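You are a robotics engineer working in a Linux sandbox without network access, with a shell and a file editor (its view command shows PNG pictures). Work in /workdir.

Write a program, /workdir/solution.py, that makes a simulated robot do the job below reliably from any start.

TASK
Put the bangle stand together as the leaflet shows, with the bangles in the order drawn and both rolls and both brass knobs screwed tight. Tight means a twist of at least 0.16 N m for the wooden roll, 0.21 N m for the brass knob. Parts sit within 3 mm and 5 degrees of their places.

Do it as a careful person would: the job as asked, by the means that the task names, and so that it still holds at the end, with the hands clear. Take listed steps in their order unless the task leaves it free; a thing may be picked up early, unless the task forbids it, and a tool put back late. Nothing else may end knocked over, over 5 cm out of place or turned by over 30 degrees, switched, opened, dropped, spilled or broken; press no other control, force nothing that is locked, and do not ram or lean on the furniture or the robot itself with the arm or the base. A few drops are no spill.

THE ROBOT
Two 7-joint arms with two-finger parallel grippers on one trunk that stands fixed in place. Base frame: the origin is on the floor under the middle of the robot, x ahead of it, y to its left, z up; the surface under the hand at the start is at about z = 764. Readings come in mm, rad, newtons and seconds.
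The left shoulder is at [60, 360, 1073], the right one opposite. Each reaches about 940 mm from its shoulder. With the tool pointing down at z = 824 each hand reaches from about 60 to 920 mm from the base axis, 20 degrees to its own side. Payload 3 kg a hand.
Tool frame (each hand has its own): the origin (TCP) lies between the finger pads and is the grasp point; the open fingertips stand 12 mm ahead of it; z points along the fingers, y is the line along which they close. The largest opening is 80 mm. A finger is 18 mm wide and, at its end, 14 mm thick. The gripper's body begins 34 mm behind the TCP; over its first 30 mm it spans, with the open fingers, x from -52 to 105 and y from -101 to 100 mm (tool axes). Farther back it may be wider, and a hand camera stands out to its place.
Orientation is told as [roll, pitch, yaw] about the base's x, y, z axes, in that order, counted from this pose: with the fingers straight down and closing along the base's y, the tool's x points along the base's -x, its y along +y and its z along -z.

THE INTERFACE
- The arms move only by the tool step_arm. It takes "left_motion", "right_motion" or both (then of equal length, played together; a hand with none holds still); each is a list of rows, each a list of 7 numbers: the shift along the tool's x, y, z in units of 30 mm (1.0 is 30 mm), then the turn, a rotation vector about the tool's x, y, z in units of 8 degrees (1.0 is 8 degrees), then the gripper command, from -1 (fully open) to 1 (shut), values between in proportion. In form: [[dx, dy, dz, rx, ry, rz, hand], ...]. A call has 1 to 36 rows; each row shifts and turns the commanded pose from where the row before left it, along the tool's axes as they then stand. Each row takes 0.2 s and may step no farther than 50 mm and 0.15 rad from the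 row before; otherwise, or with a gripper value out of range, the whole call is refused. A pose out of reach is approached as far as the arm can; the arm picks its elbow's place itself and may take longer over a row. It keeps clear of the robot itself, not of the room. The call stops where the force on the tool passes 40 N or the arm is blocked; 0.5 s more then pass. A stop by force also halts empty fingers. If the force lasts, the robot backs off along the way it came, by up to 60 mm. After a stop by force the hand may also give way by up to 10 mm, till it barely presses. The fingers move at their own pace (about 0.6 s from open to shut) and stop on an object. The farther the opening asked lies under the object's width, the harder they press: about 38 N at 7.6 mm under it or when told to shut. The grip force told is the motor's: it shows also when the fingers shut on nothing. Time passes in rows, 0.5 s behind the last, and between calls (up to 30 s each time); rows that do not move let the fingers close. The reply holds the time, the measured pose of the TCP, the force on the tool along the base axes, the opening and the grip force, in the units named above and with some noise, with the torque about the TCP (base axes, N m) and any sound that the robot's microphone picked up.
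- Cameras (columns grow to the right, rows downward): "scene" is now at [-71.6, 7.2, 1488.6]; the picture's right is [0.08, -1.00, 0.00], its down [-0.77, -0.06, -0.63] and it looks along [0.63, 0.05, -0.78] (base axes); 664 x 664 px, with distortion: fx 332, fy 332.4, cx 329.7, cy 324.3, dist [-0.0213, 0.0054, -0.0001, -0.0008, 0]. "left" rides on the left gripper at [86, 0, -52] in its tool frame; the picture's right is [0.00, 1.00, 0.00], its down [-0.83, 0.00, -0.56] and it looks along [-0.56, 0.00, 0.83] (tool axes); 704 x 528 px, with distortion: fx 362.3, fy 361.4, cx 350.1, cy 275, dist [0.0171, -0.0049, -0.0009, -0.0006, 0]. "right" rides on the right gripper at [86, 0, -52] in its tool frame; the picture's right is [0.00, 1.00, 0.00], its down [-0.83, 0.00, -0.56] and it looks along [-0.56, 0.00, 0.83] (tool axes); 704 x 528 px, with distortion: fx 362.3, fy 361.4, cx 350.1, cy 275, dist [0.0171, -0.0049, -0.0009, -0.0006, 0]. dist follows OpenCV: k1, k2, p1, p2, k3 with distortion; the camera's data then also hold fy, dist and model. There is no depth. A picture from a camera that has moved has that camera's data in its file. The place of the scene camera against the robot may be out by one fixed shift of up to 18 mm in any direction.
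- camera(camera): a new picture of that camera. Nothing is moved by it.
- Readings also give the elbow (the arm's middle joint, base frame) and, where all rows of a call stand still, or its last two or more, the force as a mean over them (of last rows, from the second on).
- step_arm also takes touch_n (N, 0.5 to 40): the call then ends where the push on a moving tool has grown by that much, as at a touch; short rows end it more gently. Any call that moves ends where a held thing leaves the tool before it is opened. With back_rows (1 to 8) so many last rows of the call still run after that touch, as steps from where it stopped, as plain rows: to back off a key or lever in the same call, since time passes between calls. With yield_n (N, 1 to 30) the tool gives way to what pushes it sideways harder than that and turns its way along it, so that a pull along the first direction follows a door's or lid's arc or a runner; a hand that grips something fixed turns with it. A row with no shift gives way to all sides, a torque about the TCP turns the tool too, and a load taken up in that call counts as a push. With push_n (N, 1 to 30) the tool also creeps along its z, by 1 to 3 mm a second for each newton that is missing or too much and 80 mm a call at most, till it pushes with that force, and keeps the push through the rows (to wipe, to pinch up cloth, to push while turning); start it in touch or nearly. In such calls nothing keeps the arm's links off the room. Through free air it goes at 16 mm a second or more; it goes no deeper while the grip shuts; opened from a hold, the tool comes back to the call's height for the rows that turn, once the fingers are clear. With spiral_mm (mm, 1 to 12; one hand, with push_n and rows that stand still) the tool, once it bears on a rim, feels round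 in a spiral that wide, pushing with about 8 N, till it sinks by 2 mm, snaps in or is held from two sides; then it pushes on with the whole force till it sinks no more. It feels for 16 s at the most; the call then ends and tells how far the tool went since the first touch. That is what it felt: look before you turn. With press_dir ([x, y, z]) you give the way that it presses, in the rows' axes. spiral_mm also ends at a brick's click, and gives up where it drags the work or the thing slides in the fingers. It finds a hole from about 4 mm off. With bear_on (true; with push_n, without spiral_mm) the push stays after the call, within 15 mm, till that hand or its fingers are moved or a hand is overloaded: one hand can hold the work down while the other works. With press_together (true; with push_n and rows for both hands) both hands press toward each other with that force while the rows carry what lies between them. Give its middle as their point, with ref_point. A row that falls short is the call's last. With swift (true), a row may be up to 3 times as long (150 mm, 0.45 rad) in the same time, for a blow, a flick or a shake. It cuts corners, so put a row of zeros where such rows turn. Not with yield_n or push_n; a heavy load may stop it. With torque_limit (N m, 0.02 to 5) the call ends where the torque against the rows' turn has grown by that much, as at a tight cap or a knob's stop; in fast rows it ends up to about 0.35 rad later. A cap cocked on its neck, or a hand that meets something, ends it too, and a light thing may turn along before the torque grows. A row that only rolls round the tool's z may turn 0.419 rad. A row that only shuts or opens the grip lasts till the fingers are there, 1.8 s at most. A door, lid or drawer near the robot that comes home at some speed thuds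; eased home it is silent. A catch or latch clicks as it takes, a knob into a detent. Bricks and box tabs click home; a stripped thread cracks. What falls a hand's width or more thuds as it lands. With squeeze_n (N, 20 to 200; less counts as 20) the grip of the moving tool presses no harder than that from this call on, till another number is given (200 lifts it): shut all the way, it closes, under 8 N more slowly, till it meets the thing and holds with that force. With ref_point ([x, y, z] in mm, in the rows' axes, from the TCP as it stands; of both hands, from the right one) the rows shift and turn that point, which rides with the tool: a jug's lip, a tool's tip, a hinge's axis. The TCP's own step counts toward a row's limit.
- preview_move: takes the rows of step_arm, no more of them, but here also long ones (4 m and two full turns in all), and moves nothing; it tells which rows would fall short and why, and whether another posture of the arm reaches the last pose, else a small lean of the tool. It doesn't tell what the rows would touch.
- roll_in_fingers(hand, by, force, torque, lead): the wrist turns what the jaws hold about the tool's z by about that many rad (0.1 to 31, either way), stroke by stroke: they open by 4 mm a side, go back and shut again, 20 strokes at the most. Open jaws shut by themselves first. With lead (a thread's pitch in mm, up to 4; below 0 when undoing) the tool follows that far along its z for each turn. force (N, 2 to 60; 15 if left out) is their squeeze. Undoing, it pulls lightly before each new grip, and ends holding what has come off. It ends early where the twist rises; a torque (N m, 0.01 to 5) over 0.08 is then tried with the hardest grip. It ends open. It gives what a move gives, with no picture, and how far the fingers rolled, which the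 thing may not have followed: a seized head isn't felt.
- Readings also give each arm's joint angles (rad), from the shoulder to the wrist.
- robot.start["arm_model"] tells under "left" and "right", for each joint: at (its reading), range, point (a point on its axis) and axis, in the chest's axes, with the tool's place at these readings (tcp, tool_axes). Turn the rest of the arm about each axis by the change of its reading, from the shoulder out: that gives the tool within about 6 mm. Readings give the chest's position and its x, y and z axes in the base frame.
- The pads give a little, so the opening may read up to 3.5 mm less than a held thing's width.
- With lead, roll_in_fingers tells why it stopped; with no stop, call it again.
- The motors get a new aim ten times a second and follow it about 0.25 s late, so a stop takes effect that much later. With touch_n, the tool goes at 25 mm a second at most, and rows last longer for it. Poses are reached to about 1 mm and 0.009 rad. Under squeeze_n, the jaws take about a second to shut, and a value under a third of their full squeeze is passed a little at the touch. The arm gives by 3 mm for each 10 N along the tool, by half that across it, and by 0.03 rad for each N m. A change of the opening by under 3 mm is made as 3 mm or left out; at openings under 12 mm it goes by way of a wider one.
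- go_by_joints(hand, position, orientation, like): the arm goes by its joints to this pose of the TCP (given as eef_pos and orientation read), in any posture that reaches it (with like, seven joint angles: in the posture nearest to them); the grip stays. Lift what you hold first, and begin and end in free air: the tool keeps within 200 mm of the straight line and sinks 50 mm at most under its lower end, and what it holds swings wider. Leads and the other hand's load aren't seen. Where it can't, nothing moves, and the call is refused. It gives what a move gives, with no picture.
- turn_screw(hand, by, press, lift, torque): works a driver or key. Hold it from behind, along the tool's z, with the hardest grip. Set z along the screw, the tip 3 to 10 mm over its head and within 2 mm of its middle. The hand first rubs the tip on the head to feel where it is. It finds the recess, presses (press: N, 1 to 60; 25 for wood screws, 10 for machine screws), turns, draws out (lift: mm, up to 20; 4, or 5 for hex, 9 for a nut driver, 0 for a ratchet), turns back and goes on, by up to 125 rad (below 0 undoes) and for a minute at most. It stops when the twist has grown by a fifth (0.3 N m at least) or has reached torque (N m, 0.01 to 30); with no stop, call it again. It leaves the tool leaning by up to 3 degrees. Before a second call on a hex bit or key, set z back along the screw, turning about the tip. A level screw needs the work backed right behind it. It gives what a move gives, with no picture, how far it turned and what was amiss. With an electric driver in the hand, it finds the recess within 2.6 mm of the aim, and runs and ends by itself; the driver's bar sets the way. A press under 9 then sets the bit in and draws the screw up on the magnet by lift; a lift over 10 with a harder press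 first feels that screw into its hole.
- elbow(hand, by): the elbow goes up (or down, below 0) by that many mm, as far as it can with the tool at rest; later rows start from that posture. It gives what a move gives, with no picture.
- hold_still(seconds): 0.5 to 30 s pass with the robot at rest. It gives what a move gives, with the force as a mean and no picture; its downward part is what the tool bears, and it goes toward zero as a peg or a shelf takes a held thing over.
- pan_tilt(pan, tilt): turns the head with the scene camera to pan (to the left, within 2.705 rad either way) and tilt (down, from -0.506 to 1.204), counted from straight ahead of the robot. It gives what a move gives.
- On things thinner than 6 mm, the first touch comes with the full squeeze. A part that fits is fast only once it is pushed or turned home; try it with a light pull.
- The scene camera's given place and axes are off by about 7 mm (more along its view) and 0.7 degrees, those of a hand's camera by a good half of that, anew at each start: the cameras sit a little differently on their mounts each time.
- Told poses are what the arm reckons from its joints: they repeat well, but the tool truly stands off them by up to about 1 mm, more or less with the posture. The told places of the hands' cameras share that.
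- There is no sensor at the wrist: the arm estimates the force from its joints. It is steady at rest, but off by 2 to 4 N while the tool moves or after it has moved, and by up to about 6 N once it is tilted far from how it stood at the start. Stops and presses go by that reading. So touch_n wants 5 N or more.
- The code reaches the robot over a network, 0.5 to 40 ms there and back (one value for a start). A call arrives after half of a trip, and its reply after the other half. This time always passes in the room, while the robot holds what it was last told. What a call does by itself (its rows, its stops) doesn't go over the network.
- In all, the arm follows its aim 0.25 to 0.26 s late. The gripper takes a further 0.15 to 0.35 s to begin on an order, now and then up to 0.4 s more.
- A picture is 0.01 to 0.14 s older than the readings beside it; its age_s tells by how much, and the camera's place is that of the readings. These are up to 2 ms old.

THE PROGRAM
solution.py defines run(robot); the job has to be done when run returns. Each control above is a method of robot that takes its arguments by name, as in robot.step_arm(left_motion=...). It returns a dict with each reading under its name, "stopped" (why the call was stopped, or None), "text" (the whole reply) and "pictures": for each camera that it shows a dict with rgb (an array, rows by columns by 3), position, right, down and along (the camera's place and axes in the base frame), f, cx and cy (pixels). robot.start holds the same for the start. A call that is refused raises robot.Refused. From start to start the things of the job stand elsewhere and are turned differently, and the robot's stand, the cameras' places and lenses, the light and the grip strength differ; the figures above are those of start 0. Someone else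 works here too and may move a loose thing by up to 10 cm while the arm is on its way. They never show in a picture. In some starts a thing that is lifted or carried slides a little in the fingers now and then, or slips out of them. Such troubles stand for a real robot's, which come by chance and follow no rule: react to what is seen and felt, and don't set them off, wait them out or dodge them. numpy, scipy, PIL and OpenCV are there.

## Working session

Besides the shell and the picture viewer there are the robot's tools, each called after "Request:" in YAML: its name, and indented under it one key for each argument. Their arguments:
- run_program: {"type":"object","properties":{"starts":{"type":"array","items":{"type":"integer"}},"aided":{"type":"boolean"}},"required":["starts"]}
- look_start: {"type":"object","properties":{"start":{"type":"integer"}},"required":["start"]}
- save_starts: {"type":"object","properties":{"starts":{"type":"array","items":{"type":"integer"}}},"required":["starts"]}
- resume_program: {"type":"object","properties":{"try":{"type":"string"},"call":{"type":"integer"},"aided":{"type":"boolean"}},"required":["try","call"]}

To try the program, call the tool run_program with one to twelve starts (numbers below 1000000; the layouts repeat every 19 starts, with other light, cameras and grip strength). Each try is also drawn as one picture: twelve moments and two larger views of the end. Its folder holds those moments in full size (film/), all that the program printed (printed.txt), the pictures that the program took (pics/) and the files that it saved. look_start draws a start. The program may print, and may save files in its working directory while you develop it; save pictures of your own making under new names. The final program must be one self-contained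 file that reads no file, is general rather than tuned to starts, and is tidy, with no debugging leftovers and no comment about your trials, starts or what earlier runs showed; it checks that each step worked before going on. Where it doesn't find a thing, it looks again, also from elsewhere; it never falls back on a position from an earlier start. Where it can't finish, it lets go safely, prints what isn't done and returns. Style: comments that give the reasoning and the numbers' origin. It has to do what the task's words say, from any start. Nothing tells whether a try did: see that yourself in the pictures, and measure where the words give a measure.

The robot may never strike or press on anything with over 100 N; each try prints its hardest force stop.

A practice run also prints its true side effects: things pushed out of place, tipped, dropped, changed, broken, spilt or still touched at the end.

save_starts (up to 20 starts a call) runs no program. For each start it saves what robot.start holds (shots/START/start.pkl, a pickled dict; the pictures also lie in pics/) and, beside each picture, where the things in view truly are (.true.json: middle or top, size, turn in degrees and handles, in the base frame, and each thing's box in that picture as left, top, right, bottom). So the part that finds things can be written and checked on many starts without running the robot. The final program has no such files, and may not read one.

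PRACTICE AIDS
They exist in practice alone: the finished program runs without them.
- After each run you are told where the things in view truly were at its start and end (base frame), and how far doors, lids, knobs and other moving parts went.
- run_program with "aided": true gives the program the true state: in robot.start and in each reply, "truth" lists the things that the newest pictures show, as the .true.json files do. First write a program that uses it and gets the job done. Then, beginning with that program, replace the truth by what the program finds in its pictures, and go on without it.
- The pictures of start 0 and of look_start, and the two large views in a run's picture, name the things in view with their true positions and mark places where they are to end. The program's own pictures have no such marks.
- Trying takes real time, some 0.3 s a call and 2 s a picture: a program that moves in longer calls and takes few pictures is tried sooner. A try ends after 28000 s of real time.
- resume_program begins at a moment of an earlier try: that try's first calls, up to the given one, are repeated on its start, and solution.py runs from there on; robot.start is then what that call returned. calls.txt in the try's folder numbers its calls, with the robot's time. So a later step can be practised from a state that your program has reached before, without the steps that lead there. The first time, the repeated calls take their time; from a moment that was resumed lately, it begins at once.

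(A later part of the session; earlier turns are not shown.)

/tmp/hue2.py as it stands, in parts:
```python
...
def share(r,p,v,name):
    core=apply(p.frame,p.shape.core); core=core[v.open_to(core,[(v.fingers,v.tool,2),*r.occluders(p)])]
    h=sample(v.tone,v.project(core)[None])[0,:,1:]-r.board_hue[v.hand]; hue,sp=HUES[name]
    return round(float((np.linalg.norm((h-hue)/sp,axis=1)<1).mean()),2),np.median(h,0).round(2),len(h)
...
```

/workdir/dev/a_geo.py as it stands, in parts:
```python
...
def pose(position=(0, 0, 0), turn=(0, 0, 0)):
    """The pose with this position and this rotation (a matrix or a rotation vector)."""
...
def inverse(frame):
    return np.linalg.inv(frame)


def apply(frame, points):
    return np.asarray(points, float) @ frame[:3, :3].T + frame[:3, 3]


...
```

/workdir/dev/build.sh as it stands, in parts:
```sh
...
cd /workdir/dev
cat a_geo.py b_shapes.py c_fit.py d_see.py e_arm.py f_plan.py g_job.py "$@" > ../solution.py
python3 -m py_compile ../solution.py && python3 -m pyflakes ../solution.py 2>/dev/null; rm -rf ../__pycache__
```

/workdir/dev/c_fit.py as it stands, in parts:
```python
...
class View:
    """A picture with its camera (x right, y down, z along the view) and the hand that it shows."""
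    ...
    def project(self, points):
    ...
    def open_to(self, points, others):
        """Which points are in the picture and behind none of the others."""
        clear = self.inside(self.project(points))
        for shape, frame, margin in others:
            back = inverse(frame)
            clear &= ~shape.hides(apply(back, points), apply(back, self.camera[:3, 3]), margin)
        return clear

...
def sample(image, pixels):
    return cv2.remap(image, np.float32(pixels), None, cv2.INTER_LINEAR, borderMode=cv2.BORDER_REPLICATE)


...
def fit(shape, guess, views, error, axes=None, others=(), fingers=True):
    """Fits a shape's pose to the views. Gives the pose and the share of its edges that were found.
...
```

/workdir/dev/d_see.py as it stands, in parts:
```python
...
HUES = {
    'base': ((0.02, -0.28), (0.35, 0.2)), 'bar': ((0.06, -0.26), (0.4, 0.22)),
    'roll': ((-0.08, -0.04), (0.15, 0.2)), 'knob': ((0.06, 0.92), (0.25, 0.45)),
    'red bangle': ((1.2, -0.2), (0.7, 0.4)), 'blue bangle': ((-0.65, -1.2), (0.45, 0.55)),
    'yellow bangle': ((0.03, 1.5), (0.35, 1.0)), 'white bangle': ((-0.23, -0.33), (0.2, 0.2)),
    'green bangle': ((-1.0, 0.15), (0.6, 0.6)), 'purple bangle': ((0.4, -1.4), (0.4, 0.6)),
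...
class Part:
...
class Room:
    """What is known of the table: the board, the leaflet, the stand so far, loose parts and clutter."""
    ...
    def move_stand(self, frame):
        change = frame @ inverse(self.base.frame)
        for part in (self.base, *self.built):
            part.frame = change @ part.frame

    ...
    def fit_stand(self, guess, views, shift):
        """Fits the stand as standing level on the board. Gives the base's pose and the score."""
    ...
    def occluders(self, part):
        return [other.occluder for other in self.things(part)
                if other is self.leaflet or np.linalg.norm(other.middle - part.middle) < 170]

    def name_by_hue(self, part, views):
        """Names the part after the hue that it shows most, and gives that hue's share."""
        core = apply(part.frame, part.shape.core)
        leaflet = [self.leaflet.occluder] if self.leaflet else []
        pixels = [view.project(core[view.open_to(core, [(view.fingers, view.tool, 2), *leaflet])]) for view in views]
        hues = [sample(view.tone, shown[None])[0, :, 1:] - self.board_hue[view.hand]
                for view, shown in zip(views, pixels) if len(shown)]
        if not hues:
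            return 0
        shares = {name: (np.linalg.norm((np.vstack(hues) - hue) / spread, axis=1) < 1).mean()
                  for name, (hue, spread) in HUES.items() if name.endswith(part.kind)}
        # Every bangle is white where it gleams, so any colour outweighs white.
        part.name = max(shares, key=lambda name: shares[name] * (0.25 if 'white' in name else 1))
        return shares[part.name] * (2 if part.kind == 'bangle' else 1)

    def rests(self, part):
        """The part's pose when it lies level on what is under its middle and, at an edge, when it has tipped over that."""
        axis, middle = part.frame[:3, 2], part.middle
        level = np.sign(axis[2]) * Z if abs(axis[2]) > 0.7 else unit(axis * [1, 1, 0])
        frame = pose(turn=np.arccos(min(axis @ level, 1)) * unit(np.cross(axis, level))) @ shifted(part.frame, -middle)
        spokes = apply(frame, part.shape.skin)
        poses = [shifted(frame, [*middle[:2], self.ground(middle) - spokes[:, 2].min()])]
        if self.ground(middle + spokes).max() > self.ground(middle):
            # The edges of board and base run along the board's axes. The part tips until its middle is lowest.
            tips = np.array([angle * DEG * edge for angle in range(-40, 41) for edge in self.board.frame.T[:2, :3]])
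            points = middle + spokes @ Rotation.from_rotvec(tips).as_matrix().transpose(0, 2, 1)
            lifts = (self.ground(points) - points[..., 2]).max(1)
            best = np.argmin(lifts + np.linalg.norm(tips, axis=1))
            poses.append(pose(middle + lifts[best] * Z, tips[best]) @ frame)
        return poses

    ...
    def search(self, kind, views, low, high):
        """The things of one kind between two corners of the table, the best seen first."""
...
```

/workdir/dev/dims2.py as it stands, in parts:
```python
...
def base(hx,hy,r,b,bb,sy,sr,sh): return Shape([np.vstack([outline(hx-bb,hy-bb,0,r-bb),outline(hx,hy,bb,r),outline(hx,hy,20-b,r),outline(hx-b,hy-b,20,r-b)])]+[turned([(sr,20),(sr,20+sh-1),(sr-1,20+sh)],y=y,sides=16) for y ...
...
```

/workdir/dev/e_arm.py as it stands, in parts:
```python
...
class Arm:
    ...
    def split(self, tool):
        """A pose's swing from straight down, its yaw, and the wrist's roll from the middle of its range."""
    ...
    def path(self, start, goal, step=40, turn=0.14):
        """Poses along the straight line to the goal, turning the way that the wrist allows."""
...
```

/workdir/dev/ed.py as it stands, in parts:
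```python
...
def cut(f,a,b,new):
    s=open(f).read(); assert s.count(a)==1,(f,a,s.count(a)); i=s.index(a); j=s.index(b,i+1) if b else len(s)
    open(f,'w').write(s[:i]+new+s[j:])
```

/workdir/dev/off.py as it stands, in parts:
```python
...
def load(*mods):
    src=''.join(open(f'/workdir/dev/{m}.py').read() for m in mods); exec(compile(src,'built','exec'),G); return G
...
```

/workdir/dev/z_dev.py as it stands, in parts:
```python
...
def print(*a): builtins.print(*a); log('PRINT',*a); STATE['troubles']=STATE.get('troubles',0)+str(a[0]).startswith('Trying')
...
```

```bash
cd /workdir/dev && sed -n 294,340p g_job.py; cat f_plan.py
```

```text
        arm.go(raised(arm.tool, HOVER))

    # ------------------------------------------------------------ fitting a part

    def seated(self, arm, step):
        """The tool's pose with the held part on its seat."""
        return self.room.base.frame @ step.seat @ inverse(arm.hold)

    def check_held(self, arm, felt=False):
        """Takes a picture and makes sure that the part is still held as it has to be for fitting."""
        part, view = arm.held, arm.look()
        if not self.see_held(arm, view, felt):
            raise Trouble(f'the {part.name} cannot be made out in the fingers')
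        tcp = inverse(arm.hold)[:3, 3] - GRIP_HEIGHTS[part.kind][0] * Z
        if arm.hold[2, 2] > -np.cos(12 * DEG) or np.hypot(*tcp[:2]) > (20 if part.kind == 'bar' else 6) or not -3 < tcp[2] < 8:
            raise Trouble(f'the {part.name} has slid in the fingers')
        return view

    def line_up(self, arm, step):
        """Finds the held part and its stud in pictures from either side, which together tell the depth."""
        kind, views = arm.held.kind, []
        lookouts = [pose(side * ASIDE[kind] * Y) for side in (1, -1)]
        for lookout in sorted(lookouts, key=lambda each: apart(self.seated(arm, step) @ each, arm.tool)):
            self.travel(arm, raised(self.seated(arm, step), stud_tip(step) + CLEAR) @ lookout)
            views.append(self.check_held(arm))
            self.see_stand(views[-1])
        # The arm's reckoning of its height is off by up to 2 mm, so here the stand's height is left free.
        frame, score = self.room.fit_finished(('base', 'roll') if kind == 'roll' else ('roll',), self.room.base.frame,
                                              views, (1.5, 1.5, 2, 0.1, 0.1, 1))
        if score > SEEN:
            self.room.move_stand(frame)
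        self.travel(arm, raised(self.seated(arm, step), stud_tip(step) + CLEAR))

    def feel_tip(self, arm, step):
        """Touches the stud with the part's flat underside, beside the hole, to learn how far it sticks out.

        The pictures tell that to about 2 mm, but a knob sinks only 3.5 mm until its thread begins.
        """
        on_tip = raised(self.seated(arm, step), stud_tip(step))
        arm.settle(raised(on_tip, 6) @ pose(8 * Y))
        touched = arm.lower(14)
        more = arm.tool[2, 3] - on_tip[2, 3]
        arm.go(raised(arm.tool, 6))
        if not touched or abs(more) > 4.5:
            raise Trouble(f'the stud for the {step.name} is not where it is seen')
        arm.hold = shifted(arm.hold, more * Z)



# ---------------------------------------------------------------- planning grips and ways

# For each kind: its width between the fingers, and the heights over its underside at which the TCP
# may take it. The first is for fitting it: the fingertips stay 3 mm over the underside of flat
# parts, and the palm 5 mm over the roll's stud.
WIDTH = {'roll': 42, 'bangle': 59, 'bar': 32, 'knob': 28}
GRIP_HEIGHTS = {'roll': (60, 48, 36, 24, 12), 'bangle': (15,), 'bar': (15,), 'knob': (15.5, 7)}
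HOVER = 80
# To slide a part, the fingertips press on it this far apart.
PRESS_GAP = 12

# The tool's pose, the part's pose in the closed hand, the opening before, the width held, and
# whether the part can be put on the stand in this grip.
Grip = collections.namedtuple('Grip', 'tool hold opening width fitting')
# The part goes on to the stand, unless it is to be set down in a stance or slid along by a shift.
Plan = collections.namedtuple('Plan', 'arm part grip stance shift', defaults=(None, None))


def box_distance(points, boxes):
    """How near the points come to any of these boxes (below 0: how deep one is inside)."""
    low, high = np.float32(boxes.min(1)), np.float32(boxes.max(1))
    points = points[((points > low.min(0) - 25) & (points < high.max(0) + 25)).all(1)]
    if not len(points):
        return 25
    outside = np.maximum(low - points[:, None], points[:, None] - high)
    return min(25, (np.linalg.norm(outside.clip(0), axis=2) + np.minimum(outside.max(2), 0)).min())


def cheapest(options, extra):
    """Gives (cost, option) in the order of cost plus extra cost, reckoning the extra only where needed."""
    waiting = []
    for number, (cost, option) in enumerate(sorted(options, key=lambda each: each[0]) + [(np.inf, None)]):
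        while waiting and waiting[0][0] <= cost:
            yield heapq.heappop(waiting)[::2]
        if cost == np.inf:
            return
        total = cost + extra(option)
        if total < np.inf:
            heapq.heappush(waiting, (total, number, option))


class Planner:
    """Finds grips and ways for one part among everything else that is in the room now."""

    def __init__(self, room, part=None, points=None):
        self.room, self.part = room, part
        self.points = room.obstacles(part) if points is None else points

    def near(self, frame, radius):
        return self.points[np.linalg.norm(self.points[:, :2] - np.float32(frame[:2, 3]), axis=1) < radius]

    def headroom(self, tool, boxes):
        corners = apply(tool, boxes.reshape(-1, 3))
        return (corners[:, 2] - self.room.ground(corners, 3)).min()

    def crowding(self, tool, opening, frame=None):
        """The cost of the open hand coming straight down to a pose, round the part if that lies at a frame."""
        boxes, others, least = hand_boxes(opening), self.near(tool, 300), 25
        if self.headroom(tool, boxes) < 2:
            return np.inf
        for rise in (0, 12, 28, 50, HOVER):
            back = inverse(raised(tool, rise))
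            least = min(least, box_distance(apply(back, others), boxes))
            if least < 1 or frame is not None and box_distance(apply(back @ frame, self.part.shape.skin), boxes) < 0.5:
                return np.inf
        return ramp(-least, -15, -3)

    def plain_grips(self):
        """(cost, the tool's pose, the width, whether it is the fitting grip) with the part between the pads."""
        kind, frame = self.part.kind, self.part.frame
        axis = frame[:3, 2]
        lying = abs(axis[2]) < 0.7
        if kind == 'bar':
            anchors = [(y, spin) for y in (0, -30, 30, -60, 60) for spin in (90, 270)]
        else:
            # The spins are counted so that two of them close the fingers level round a lying part.
            level = heading(np.cross(Z, axis) @ frame[:3, :3]) / DEG if lying else 0
            anchors = [(0, level + spin) for spin in range(0, 360, 15)]
        for (y, spin), pitch, height in itertools.product(anchors, range(-165, 181, 15), GRIP_HEIGHTS[kind]):
            # The nearer the middle a part is taken, the less it swings in the fingers.
            off_middle = abs(y) / 100 + lying * abs(height - self.part.shape.middle[2] + 3) / 60
            yield (off_middle, frame @ pointing_down((0, y, height), spin * DEG, pitch * DEG), WIDTH[kind],
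                   (y, pitch, height) == (0, 0, GRIP_HEIGHTS[kind][0]) and not lying)
        if kind == 'roll' and lying:
            # In a tight place a roll can be taken by its stud, 3 mm from its end face ...
            for (_, spin), pitch in itertools.product(anchors, (-90, 90)):
                yield 1.5, frame @ pointing_down((0, 0, ROLL_BODY + 12), spin * DEG, pitch * DEG), 2 * STUD_RADIUS, False
            # ... or by its two ends, the fingertips stopping 2 mm short of the stud.
            for half, pitch in itertools.product((0, np.pi), range(-60, 61, 15)):
                tool = pointing_down(self.part.middle, heading(axis) + np.pi / 2 + half, pitch * DEG)
                yield 2, tool @ pose(-(14 + STUD_RADIUS) * Z), ROLL_BODY, False

    def grips(self):
        """(cost, Grip) for all ways to take the part that keep the fingertips off the ground."""
        for cost, tool, width, fitting in self.plain_grips():
            tilt, sideways = np.arccos(np.clip(-tool[2, 2], -1, 1)), abs(tool[2, 1])
            if tilt > (62 if self.part.kind in ('roll', 'knob') else 35) * DEG or sideways > 0.35:
                continue
            opening = opening_for(width)
            lift = max(0, 2.5 - self.headroom(tool, hand_boxes(opening)[:2]))
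            if lift < 5:
                cost, tool = cost + lift / 4 + 3 * sideways + tilt / 2, raised(tool, lift)
                hold = inverse(tool) @ self.part.frame
                yield cost, Grip(tool, hold, opening, width, fitting)
                # A hand that stands aside with its fingers wide open draws the part out of a tight place.
                for aside in (opening - 80, 80 - opening) if opening < 60 else ():
                    yield cost + 1.5, Grip(tool @ pose(aside / 2 * Y), hold, 80, width, fitting)

    def picks(self, arms, extra):
        """(cost, (arm, grip)) for the grips that fit, cheapest first; extra(arm, grip) adds to the cost."""
        options = []
        for (cost, grip), arm in itertools.product(self.grips(), arms):
            total, hover = cost + extra(arm, grip), raised(grip.tool, HOVER)
            if total < np.inf:
                distance, angle = mismatch(arm.tool, hover)
                way = min(distance, 100) / 400 + angle / 12
                options.append((total + way + max(arm.strain(grip.tool), arm.strain(hover)), (arm, grip)))
        return cheapest(options, lambda option: self.crowding(option[1].tool, option[1].opening, self.part.frame))

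    def spots(self, arms, seat, stance):
        """(cost, frame) for setting the part down in a stance so that it can be taken on to its seat."""
        board, shape = self.room.board, self.part.shape
        tree = cKDTree(self.points[:, :2])
        # The board is known to be bare and level, and so is the strip of table just before it.
        places = apply(board.frame, box([*range(-135, 140, 15), -215, -235], range(-330, 331, 15), (0,)))
        places[:, 2] = self.room.ground(places)
        free = tree.query(places[:, :2])[0]
        costs = (np.exp(-(free - 45) / 15) + 0.3 * ~board.covers(places)
                 + np.linalg.norm(places - seat[:3, 3], axis=1) / 400)
        chosen = []
        for cost, place in sorted(zip(costs, places), key=lambda each: each[0]):
            if len(chosen) < 14 and all(np.linalg.norm(place - other) > 44 for _, other in chosen):
                chosen.append((cost, place))
        stance = shifted(stance, -apply(stance, shape.middle) * [1, 1, 0])
        stance = raised(stance, -apply(stance, shape.corners)[:, 2].min())
        upright = lean(stance) < 0.7
        # A lying part is taken next at 45 degrees over its top end, an upright one from above.
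        height = GRIP_HEIGHTS[self.part.kind][0 if upright else 1] * Z
        opening, spots = opening_for(WIDTH[self.part.kind]), []
        for (cost, place), yaw in itertools.product(chosen, range(0, 360, 15)):
            frame = pose(place, yaw * DEG * Z) @ stance
            cloud = apply(frame, shape.skin[::4])
            if tree.query(cloud[:, :2])[0].min() < 10 or np.ptp(self.room.ground(cloud, 4) + self.room.ground(cloud, -4)):
                continue
            at = apply(frame, height)
            if upright:
                then = min(arm.strain(arm.upright(at, 0)) + arm.strain(arm.upright(seat[:3, 3] + 40 * Z, 0)) for arm in arms)
            else:
                tool = pointing_down(at, heading(frame[:3, 2]), 45 * DEG)
                then = min(arm.strain(tool) for arm in arms) + min(self.crowding(tool, opening), 3)
            spots.append((cost + min(then, 5), frame))
        return spots

    def places(self, arm, hold, width, spots):
        """(cost, the tool's pose) for setting the held part down at one of the spots, cheapest first."""
        # A round part is the same at any spin, so it is laid down with the side up that the hand is on.
        back = inverse(hold @ pose(turn=heading(hold[2, :3]) * Z * (self.part.kind != 'bar')))
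        tools = [(cost, frame @ back) for cost, frame in spots]
        options = [(cost + max(arm.strain(tool), arm.strain(raised(tool, HOVER))), tool)
                   for cost, tool in tools if tool[2, 2] < -0.4]
        # The hold is measured to about 1.5 mm; should the fingertips be that much lower, they only touch first.
        return cheapest(options, lambda tool: self.crowding(raised(tool, 1.5), opening_for(width)))

    def shifts(self, arms):
        """(cost, shift) for sliding the bar to where it can be gripped, cheapest first."""
        frame, corners = self.part.frame, box(*zip(self.part.shape.low, self.part.shape.high))[None]
        others = self.near(frame, 300)

        def gap(shift):
            return box_distance(apply(inverse(shifted(frame, shift)), others), corners)

        def then(shift):
            moved = Part(self.part.kind, shifted(frame, shift))
            # The bar must brush nothing on its way and keep its middle 25 mm from any step in the ground.
            grounds = [self.room.ground(moved.middle, margin) for margin in (-25, 25)]
            if (min(gap(shift * share) for share in np.linspace(0.1, 1, 10)) < min(5, gap(0) - 1)
                    or np.ptp(grounds) or grounds[0] > self.room.ground(self.part.middle)):
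                return np.inf
            picks = Planner(self.room, moved, self.points).picks(arms, lambda _, grip: 0.5 * (not grip.fitting))
            return next(picks, [np.inf])[0]

        bearings = heading(frame[:3, 0]) + np.arange(0, 360, 22.5) * DEG
        return cheapest([(length / 60, length * np.array([np.cos(bearing), np.sin(bearing), 0]))
                         for length in (30, 60, 100, 150) for bearing in bearings], then)

    def presses(self, arms, shift):
        """(cost, (arm, grip)) for setting the fingertips on the bar's top and going along by a shift."""
        options, fingers = [], hand_boxes(PRESS_GAP)[:2].reshape(-1, 3)
        for y, yaw, pitch in itertools.product((0, -30, 30, -73, 73), range(0, 360, 30), (0, -15, 15, -30, 30)):
            # The fingers' lowest edge starts 2 mm over the bar.
            tool = pointing_down((0, 0, 0), yaw * DEG, pitch * DEG)
            corners = apply(tool, fingers)
            edge = corners[corners[:, 2] < corners[:, 2].min() + 0.1].mean(0)
            tool = shifted(tool, apply(self.part.frame, (0, y, BAR_HEIGHT + 2)) - edge)
            options += [(abs(y) / 150 + abs(pitch) / 100 + max(arm.strain(tool), arm.strain(shifted(tool, shift))),
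                         (arm, Grip(tool, None, PRESS_GAP, None, False))) for arm in arms]
        return cheapest(options, lambda option: sum(
            self.crowding(shifted(option[1].tool, share * shift), PRESS_GAP, shifted(self.part.frame, share * shift))
            for share in np.linspace(0, 1, 6)) / 3)

    def detour(self, arm, start, goal):
        """Poses by which a held part goes round the stand, as one shouldn't carry a thing over the work."""
        base, straight = self.room.base, arm.path(start, goal, 10)
        if base.covers(np.array([start[:3, 3], goal[:3, 3]]), 40).all() or apart(start, goal) < 60:
            return []
        # The posts stand 50 mm out from the base. A mm over any thing counts as much as six over bare ground.
        posts = apply(base.frame, box((-100, 100), (-160, -STUD_Y, STUD_Y, 160), (0,)))
        tree, routes = cKDTree(self.points[:, :2]), []
        for route in itertools.chain(*(itertools.permutations(posts, count) for count in range(3))):
            line = np.array([start[:3, 3], *route, goal[:3, 3]]) * [1, 1, 0]
            lengths = np.cumsum(np.linalg.norm(np.diff(line, axis=0), axis=1))
            over = tree.query(along([line], 10)[0][:, :2], distance_upper_bound=25)[0] < 25
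            tools = [straight[int((len(straight) - 1) * length / lengths[-1])] for length in lengths[:-1]]
            tools = [pose([*post[:2], tool[2, 3]], tool[:3, :3]) for post, tool in zip(route, tools)]
            if all(arm.strain(raised(tool, rise)) < 0.7 for tool in tools for rise in (0, HOVER)):
                routes.append((lengths[-1] + 50 * over.sum() + 40 * len(route), tools))
        return min(routes, key=lambda each: each[0])[1]

    def way(self, arm, start, goal, hold=None):
        """The corners of the lowest way from start to goal that passes 15 mm clear of everything."""
        boxes = hand_boxes(arm.opening if hold is None else arm.taken.width)
        bodies = [(np.eye(4), boxes)]
        if hold is not None:
            bodies.append((hold, box(*zip(self.part.shape.low, self.part.shape.high))[None]))

        def clear(tool):
            return all(box_distance(apply(inverse(tool @ offset), self.near(tool, 330)), corners) > 15
                       and self.headroom(tool @ offset, corners) > 15 for offset, corners in bodies)

        if np.less(mismatch(start, goal), (12, 0.15)).all():
            return [goal]
        stops = [start, *([] if hold is None else self.detour(arm, start, goal)), goal]
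        for height in range(int(min(start[2, 3], goal[2, 3])), 1120, 12):
            corners = [raised(tool, max(0, height - tool[2, 3])) for tool in stops]
            if all(map(clear, [tool for a, b in zip(corners, corners[1:]) for tool in arm.path(a, b, 20, 0.2)][:-1])):
                break
        return [corner for corner in corners if min(mismatch(corner, end)[0] for end in (start, goal)) > 1] + [goal]
```

```bash
cd /workdir/dev && cat /tmp/hue2.py; cat off.py; cat z_dev.py; cat ed.py
```

```text
import sys,re; sys.path.insert(0,'/workdir/dev')
from off import *
g=load('a_geo','b_shapes','c_fit','d_see'); globals().update({k:v for k,v in g.items() if not k.startswith('__')})
def share(r,p,v,name):
    core=apply(p.frame,p.shape.core); core=core[v.open_to(core,[(v.fingers,v.tool,2),*r.occluders(p)])]
    h=sample(v.tone,v.project(core)[None])[0,:,1:]-r.board_hue[v.hand]; hue,sp=HUES[name]
    return round(float((np.linalg.norm((h-hue)/sp,axis=1)<1).mean()),2),np.median(h,0).round(2),len(h)
res=collections.defaultdict(list)
for D in sorted(glob.glob('/workdir/runs/01[789]_*')):
    k=0
    for l in open(D+'/log.txt'):
        m=re.search(r'  look (\d+) ',l)
        if m: look=int(m[1])
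        m=re.search(r'ONSTAND (purple bangle|roll|knob|bar) (\[[^]]*\])',l)
        if m:
            k+=1
            if m[1] in('roll','knob') and k%4: continue
            e=pickle.load(open(f'{D}/v{look:03}.pkl','rb')); v=View(e['hand'],e['pic'],e['camera'],e['tool'],e['gap'])
            r=Room(); r.board_hue=e['hue']; r.base=Part('base',e['base'])
            for kk,nm,f in e['built']: p=Part(kk,f); p.name=nm; r.built.append(p)
            r.pending=p; r.move_stand(r.fit_stand(r.base.frame,[v],3.5)[0]); seat=p.frame
            p.frame,sc=fit(p.shape,seat,[v],(2.5,2.5,.3,.1,.1,.1) if kk=='bangle' else (1,1,2,.7,.7,.5),others=r.occluders(p))
            s=share(r,p,v,m[1]); res[m[1]].append((sc,s[0]))
            if s[0]<.45: print(D[-12:],look,m[1],round(sc,2),s)
for k in sorted(res): a=np.array(res[k]).round(2); print(k.ljust(14),len(a),'fit',np.sort(a[:,0])[:4],'hue',np.sort(a[:,1])[:8])
import sys,pickle,glob,os,time
import numpy as np
G={}
def load(*mods):
    src=''.join(open(f'/workdir/dev/{m}.py').read() for m in mods); exec(compile(src,'built','exec'),G); return G
R0=np.diag([-1.,1,-1])
def P(position,R):
    T=np.eye(4); T[:3,:3]=R; T[:3,3]=position; return T
from scipy.spatial.transform import Rotation as Rot
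def campose(p): 
    u,_,vt=np.linalg.svd(np.array([p['right'],p['down'],p['along']]).T); return P(p['position'],u@vt)
def toolpose(r,h): return P(r[h+'_eef_pos'],Rot.from_euler('xyz',r[h+'_orientation']).as_matrix()@R0)
def truepose(t):
    n=t['name'].split()[-1]; c=np.array(t['centre']); yaw=np.radians(t['yaw']+90)
    h=dict(base=16,bangle=7,bar=6,knob=10.5,roll=44.5,board=4.5)[n]
    z=t['foot_top_z'][0] if t['tilt']==0 else c[2]-h
    return n,P([c[0],c[1],z],Rot.from_rotvec([0,0,yaw]).as_matrix())
def draw(view,items,scale=1,others=()):
    import cv2
    im=cv2.resize(np.ascontiguousarray(view.lens['rgb'][:,:,::-1]),None,fx=scale,fy=scale,interpolation=cv2.INTER_CUBIC)
    for shape,fr in items:
        p,_=G['edges_seen'](shape,fr,view,list(others))
        for u in view.project(p): cv2.circle(im,tuple(np.int32(np.round(((u+.5)*scale-.5)*16))),12,(0,255,0),-1,cv2.LINE_AA,4)
    return im
def views(d,pat='*',cal=None):
    cal=cal or pickle.load(open('/workdir/dev/cal.pkl','rb'))
    for f in sorted(glob.glob(f'{d}/{pat}.pkl')):
        h=f[:-4].split('_')[-1]
        if h not in('left','right'): continue
        e=pickle.load(open(f,'rb')); tool=toolpose(e['last'],h)
        v=G['View'](h,e['pic'],tool@cal[d,h][1],tool,e['last'][h+'_finger_gap']); v.truth=e['truth']; v.name=f[-40:]; v.h=h
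        yield v
def crop(v,im,c,half,scale):
    import cv2
    u=v.project(np.array(c,float))*scale; return cv2.getRectSubPix(im,(2*half,2*half),tuple(map(float,u)))[::-1,::-1]
def grid(ims,cols,out='/workdir/v/m.png'):
    import cv2
    ims=list(ims)+[ims[0]*0]*(-len(ims)%cols); cv2.imwrite(out,np.vstack([np.hstack(ims[i:i+cols]) for i in range(0,len(ims),cols)]))


# ---- development hooks
import sys, os, pickle, re, time, traceback, builtins
LOG=open('log.txt','w'); STATE=dict(truth=[],t=0,n=0,calls=0,t0=time.time())
def log(*a): builtins.print(f"[{STATE['calls']} {STATE['t']:.0f}]",*a,file=LOG,flush=True)
def print(*a): builtins.print(*a); log('PRINT',*a); STATE['troubles']=STATE.get('troubles',0)+str(a[0]).startswith('Trying')
def r1(v,n=1): return np.round(np.array(v,float),n).tolist()
def truth_of(name,near):
    ts=[t for t in STATE['truth'] or [] if t['name'].endswith(name)]
    return min(ts,key=lambda t:np.linalg.norm(np.subtract(t['centre'],near))) if ts else None
def vs(name,shape,frame):
    c=apply(frame,shape.middle); t=truth_of(name,c)
    return f"{name}@{r1(c)} lean{lean(frame)/DEG:.1f}"+(f" err{r1(c-t['centre'])} tilt{t['tilt']} yaw{t['yaw']}" if t else '')
def tool_s(arm,T=None):
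    T=arm.tool if T is None else T; sw,yaw,roll=arm.split(T); return f"{arm.name[0]}{r1(T[:3,3])} sw{r1(sw[:2]/DEG,0)} roll{roll:.2f}"
class Spy:
    def __init__(s,r): s.r=r; s.start=r.start; s.Refused=r.Refused
    def __getattr__(s,k):
        def f(**kw):
            if STATE['calls']>STATE.get('limit',1500) or STATE.get('troubles',0)>=STATE.get('most',9): log('LIMIT'); sys.exit('limit')
            t0=time.time(); rep=getattr(s.r,k)(**kw); STATE['calls']+=1
            if rep.get('truth') is not None: STATE['truth']=rep['truth']
            STATE['t']=rep.get('time_s',STATE['t'])
            if k=='preview_move':
                if 'fall short' in rep['text']: log('  preview',rep['text'][:170])
            elif k=='elbow': log('   elbow',kw['hand'],rep[kw['hand']+'_eef_pos'],rep[kw['hand']+'_elbow'],r1(rep[kw['hand']+'_joint angles']),rep['stopped'],rep['text'][-200:].replace('\n','|'))
            elif k=='step_arm':
                h='left' if 'left_motion' in kw else 'right'; o={a:b for a,b in kw.items() if 'motion' not in a}; rows=np.array(kw[h+'_motion'])
                extra=[l[:160] for l in rep['text'].split('\n') if not any(l.startswith(x) for x in ('left_','right_','chest','head','time_s','left joints','right joints','stopped'))]
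                log('   .',h[0],len(rows),f"{time.time()-t0:.0f}s",o or '',rep[h+'_eef_pos'],'F',rep[h+'_wrist_force'],'Tz',rep[h+'_torque'][2],'g',rep[h+'_finger_gap'],rep[h+'_gripper_force'],'q',r1(rep[h+'_joint angles']),(rep['stopped'] or '')[:150],extra or '')
            return rep
        return f
def wrap(cls,name,before=None,after=None):
    f=getattr(cls,name)
    def g(*a,**k):
        if before: before(*a,**k)
        r=f(*a,**k)
        if after: after(r,*a,**k)
        return r
    setattr(cls,name,g)
_fit=fit; NAMES={}
_ss=stand_shape
def stand_shape(kinds):
    s=_ss(kinds); NAMES[id(s)]='+'.join(kinds); return s
def fit(shape,guess,views,error,*a,**k):
    r=_fit(shape,guess,views,error,*a,**k)
    if len(views)<=2 and not STATE.get('quiet'):
        n=[n for n,s in SHAPES.items() if s is shape]; tag=NAMES.get(id(shape),'')
        n=n or ['base']*bool(tag)
        if n: shape=SHAPES[n[0]]; log(f"    fit{len(views)} {tag} {r[1]:.2f} moved{r1(apply(r[0],shape.middle)-apply(guess,shape.middle))} {mismatch(guess,r[0])[1]/DEG:.1f}deg",vs(n[0],shape,r[0]),f"hd{heading(r[0][:3,1])/DEG-90:.1f}" if n[0] in('base','bar') else '')
    return r
def saved(v,arm):
    STATE['n']+=1; log('  look',STATE['n'],tool_s(arm)); j=STATE['job']; r=j.room
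    pickle.dump(dict(hand=v.hand,pic=v.lens,camera=v.camera,tool=v.tool,gap=v.gap,truth=STATE['truth'],held=arm.held and (arm.held.kind,arm.hold),hue=r.board_hue,clutter=np.float32(r.clutter),
        board=r.board and r.board.frame,leaflet=r.leaflet and r.leaflet.frame,base=r.base and r.base.frame,built=[(p.kind,p.name,p.frame) for p in r.built],loose=[(p.kind,p.name,p.frame) for p in r.loose]),open(f"v{STATE['n']:03}.pkl",'wb'))
wrap(Arm,'look',after=saved)
def took(ok,room,views):
    STATE['quiet']=False; log('SURVEY',ok,f"real {time.time()-STATE['t0']:.0f}",' | '.join(f"{p.name} {r1(p.middle,0)} L{lean(p.frame)/DEG:.0f}" for p in room.things()))
wrap(Room,'take_in',before=lambda *a:STATE.update(quiet=True),after=took)
wrap(Job,'do',before=lambda j,s:log('STEP',s.name,s.where,f"real {time.time()-STATE['t0']:.0f}"),after=lambda r,j,s:log('DONE',' | '.join(vs(p.name,p.shape,p.frame) for p in (j.room.base,j.room.built[-1]))))
wrap(Job,'plan_direct',after=lambda r,j,p,s:log(' direct',p.name,r1(p.middle,0),r and tool_s(r.arm,r.grip.tool)))
wrap(Job,'plan_move',after=lambda r,j,p,s,st:log(' move',p.name,r1(p.middle,0),'upright' if st is UPRIGHT else 'lying',r and tool_s(r.arm,r.grip.tool),r and r.grip[2:4]))
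wrap(Job,'plan_slide',after=lambda r,j,p:log(' slide',r1(p.middle,0),r and tool_s(r.arm,r.grip.tool),r and r1(r.shift)))
wrap(Job,'set_down',after=lambda r,j,a,*_:log(' SETDOWN',tool_s(a),vs(j.room.loose[-1].name,j.room.loose[-1].shape,j.room.loose[-1].frame)))
wrap(Job,'see_held',after=lambda r,j,a,v,*_:log('  held',r,'tcp',r1(inverse(a.hold)[:3,3]),f"tilt{180-lean(a.hold)/DEG:.1f}"))
wrap(Job,'come_down',after=lambda r,j,a,s,aim,d:log(' CAMEDOWN',f"sunk {r:.1f}",'aim',aim[:2],'xy',r1((inverse(j.seated(a,s))@a.tool)[:2,3]),vs(a.held.name,a.held.shape,a.tool@a.hold),'|',vs('roll' if s.name!='roll' else 'base',SHAPES['roll' if s.name!='roll' else 'base'],j.room.base.frame@pose((0,s.seat[1,3] or 58,20)) if s.name!='roll' else j.room.base.frame)))
wrap(Job,'feel_tip',before=lambda j,a,s:STATE.update(hz=a.hold[2,3]),after=lambda r,j,a,s:log(' FELT',f"{a.hold[2,3]-STATE['hz']:.1f}"))
wrap(Job,'see_pending',after=lambda r,j,a,s:log(' ONSTAND',s.name,r1(r[:3,3]),f"lean{lean(r)/DEG:.1f} screwed{j.screwed:.2f}"))
def seated(r,j,p,seat,v):
    if p.kind!='bangle': return
    t=truth_of(p.name,p.middle); ro=truth_of('roll',p.middle)
    log('  SEATED',p.name,r if r is None else r1(r[:3,3]),'true',t and ro and r1(j.room.base.frame[:2,:2].T@np.subtract(t['centre'],ro['centre'])[:2]))
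wrap(Job,'see_seated',after=seated)
wrap(Job,'plan_pinches',after=lambda r,j,s:log(' PINCHPLAN',[(a.name,round(heading(t[:3,0])/DEG)) for a,t in r]))
def stand_truth():
    T=STATE['truth'] or []; rs=[t for t in T if t['name'].endswith('roll') and t['tilt']<20 and 830<t['centre'][2]<850]; out=[f"{t['name'][-4:]}{t['centre'][:2]}"+f"t{t['tilt']}"*bool(t['tilt']) for t in rs]
    for t in T:
        if t['name'].endswith(' bangle') and t['centre'][2]>795 and rs:
            r=min(rs,key=lambda r:np.linalg.norm(np.subtract(r['centre'],t['centre']))); out.append(f"{t['name'][:3]}{np.subtract(t['centre'],r['centre'])[:2].astype(int).tolist()}"+f"t{t['tilt']}"*bool(t['tilt']))
    return ' '.join(out).replace('.0','').replace(', ',',')
wrap(Job,'pinch',after=lambda r,j,*a:log(' PINCHED',stand_truth()))
wrap(Job,'twist',after=lambda r,j,a,k,z:log(' TWIST',f'{r:.2f} zero {z}'))
def resume(j):
    d,n,k,lim=open('/workdir/dev/resume.txt').read().split(); r=j.room; STATE['limit']=int(lim)
    for i in range(1,int(n)+1):
        e=pickle.load(open(f'/workdir/runs/{d}/v{i:03}.pkl','rb')); j.arms[e['hand']=='right'].mount=inverse(e['tool'])@e['camera']
    r.board_hue,r.clutter=e['hue'],e['clutter']; r.board,r.leaflet,r.base=[Part(x,e[x]) for x in('board','leaflet','base')]
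    for l in('built','loose'):
        for kk,nn,f in e[l]:
            p=Part(kk,f); p.name=nn; getattr(r,l).append(p)
    for a in j.arms: a.opening=round(a.gap)
    st=steps_of_leaflet(); u,_,vt=np.linalg.svd(r.base.frame[:3,:3]); r.base.frame[:3,:3]=u@vt; j.home=r.base.frame
    for p,s in zip(r.built,st): p.frame=r.base.frame@s.seat
    if len(r.built)>int(k): r.pending=r.built[-1]
    do,afresh=Job.do,Job.start_afresh; skip=[(s.name,s.where) for s in st[:int(k)]]
    Job.do=lambda j,s:None if (s.name,s.where) in skip else STATE.__setitem__('go',1) or do(j,s)
    Job.start_afresh=lambda j,s:afresh(j,s) if STATE.get('go') else None
def run(robot):
    j=STATE['job']=Job(Spy(robot))
    if robot.start['time_s']>1: resume(j)
    try: j.run()
    except Exception: log(traceback.format_exc()); raise
    log('END',f"real {time.time()-STATE['t0']:.0f}")
def sub(f,*pairs):
    s=open(f).read()
    for a,b in zip(pairs[::2],pairs[1::2]):
        assert s.count(a)==1,(f,a,s.count(a))
        s=s.replace(a,b)
    open(f,'w').write(s)
def cut(f,a,b,new):
    s=open(f).read(); assert s.count(a)==1,(f,a,s.count(a)); i=s.index(a); j=s.index(b,i+1) if b else len(s)
    open(f,'w').write(s[:i]+new+s[j:])
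```

```bash
cd /workdir/dev && export OMP_NUM_THREADS=1 OPENBLAS_NUM_THREADS=1 && python3 - <<'E'
from ed import *
cut('d_see.py','    def name_by_hue','    def rests','''    def hue_shares(self, part, views, others):
        """For each name that its kind can have, the share of the part's open surface that shows that hue."""
        core = apply(part.frame, part.shape.core)
        pixels = [view.project(core[view.open_to(core, [(view.fingers, view.tool, 2), *others])]) for view in views]
        hues = [sample(view.tone, shown[None])[0, :, 1:] - self.board_hue[view.hand]
                for view, shown in zip(views, pixels) if len(shown)]
        return {name: (np.linalg.norm((np.vstack(hues) - hue) / spread, axis=1) < 1).mean() if hues else 0
                for name, (hue, spread) in HUES.items() if name.endswith(part.kind)}

    def name_by_hue(self, part, views):
        """Names a loose part after the hue that it shows most, and gives that hue's share."""
        shares = self.hue_shares(part, views, [self.leaflet.occluder] if self.leaflet else [])
        # Every bangle is white where it gleams, so any colour outweighs white.
        part.name = max(shares, key=lambda name: shares[name] * (0.25 if 'white' in name else 1))
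        return shares[part.name] * (2 if part.kind == 'bangle' else 1)

''')
E
cat > /tmp/seat.py <<'E'
import sys,re; sys.path.insert(0,'/workdir/dev')
from off import *
g=load('a_geo','b_shapes','c_fit','d_see'); globals().update({k:v for k,v in g.items() if not k.startswith('__')})
rows=[]
for D in sorted(glob.glob('/workdir/runs/01[789]_*'))[int(sys.argv[1])::2]:
    for l in open(D+'/log.txt'):
        m=re.search(r'  look (\d+) ',l)
        if m: look=int(m[1])
        m=re.search(r'SEATED (\w+ bangle) (\[[^]]*\]) true (\[[^]]*\])',l)
        if m:
            e=pickle.load(open(f'{D}/v{look:03}.pkl','rb')); v=View(e['hand'],e['pic'],e['camera'],e['tool'],e['gap'])
            r=Room(); r.board_hue=e['hue']; r.base=Part('base',e['base'])
            for kk,nm,f in e['built']: p=Part(kk,f); p.name=nm; r.built.append(p)
            p=[p for p in r.built if p.name==m[1]][0]
            r.move_stand(r.fit_stand(r.base.frame,[v],3.5)[0])
            i=['red','blue','yellow','white','green','purple'].index(m[1].split()[0])
            seat=r.base.frame@pose((0,58*(1-2*(i%2)),20+14*(i//2))); p.frame=seat
            out=[]
            for off in [(0,0,0),(3.5,0,0),(-3.5,0,0),(0,3.5,0),(0,-3.5,0)]:
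                p.frame=seat; oth=r.occluders(p)
                p.frame,sc=fit(p.shape,seat@pose(off),[v],(2.5,2.5,.3,.1,.1,.1),others=oth)
                out.append((sc,r.hue_shares(p,[v],oth)[p.name],*(inverse(seat)@p.frame)[:2,3]))
            rows.append((D[-12:],look,m[1],np.array(out),np.array(eval(m[3]))))
pickle.dump(rows,open(f'/tmp/seat{sys.argv[1]}.pkl','wb'))
E
(python3 /tmp/seat.py 0 & python3 /tmp/seat.py 1; wait); python3 - <<'E'
import pickle,numpy as np
rows=sum((pickle.load(open(f'/tmp/seat{i}.pkl','rb')) for i in (0,1)),[])
print(len(rows))
for nm,key in (('first',lambda o:0),('score',lambda o:np.argmax(o[:,0])),('sum',lambda o:np.argmax(o[:,0]+o[:,1]))):
    e=np.array([np.linalg.norm(o[key(o),2:]-t) for *_,o,t in rows]); print(nm,np.sort(e)[-8:].round(1),e.mean().round(2),'hue',np.sort([o[key(o),1] for *_,o,t in rows])[:6].round(2),'fit',np.sort([o[key(o),0] for *_,o,t in rows])[:6].round(2))
for d,l,n,o,t in rows:
    if np.linalg.norm(o[0,2:]-t)>1.8 or np.linalg.norm(o[np.argmax(o[:,0]+o[:,1]),2:]-t)>1.8: print(d,l,n,t,o.round(2).tolist())
E
```

```text
123
first [1.2 1.3 1.3 1.4 1.4 2.  5.3 5.9] 0.69 hue [0.19 0.27 0.48 0.48 0.65 0.67] fit [0.46 0.53 0.58 0.63 0.64 0.64]
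score [1.2 1.2 1.2 1.3 1.3 1.4 1.4 1.8] 0.6 hue [0.43 0.48 0.65 0.65 0.67 0.67] fit [0.6  0.63 0.65 0.65 0.65 0.65]
sum [1.2 1.2 1.2 1.3 1.3 1.4 1.4 1.8] 0.6 hue [0.48 0.48 0.65 0.67 0.67 0.7 ] fit [0.58 0.63 0.65 0.65 0.65 0.65]
017_start210 52 yellow bangle [ 2.1 -4. ] [[0.72, 1.0, 0.85, -2.45], [0.72, 1.0, 1.0, -2.55], [0.72, 1.0, 0.77, -2.48], [0.51, 0.9, 0.04, 0.68], [0.72, 1.0, 0.94, -2.59]]
017_start210 70 green bangle [-0.1  5. ] [[0.46, 0.19, 0.93, -0.82], [0.42, 0.24, 1.66, 0.84], [0.42, 0.19, -0.5, 0.87], [0.72, 0.8, 0.35, 4.64], [0.47, 0.19, 0.98, -0.86]]
019_start224 94 purple bangle [ 0.9 -4. ] [[0.53, 0.27, 0.46, 1.31], [0.65, 1.0, 0.96, -4.06], [0.53, 0.27, 0.43, 1.31], [0.53, 0.27, 0.46, 1.33], [0.65, 1.0, 0.95, -4.12]]
```

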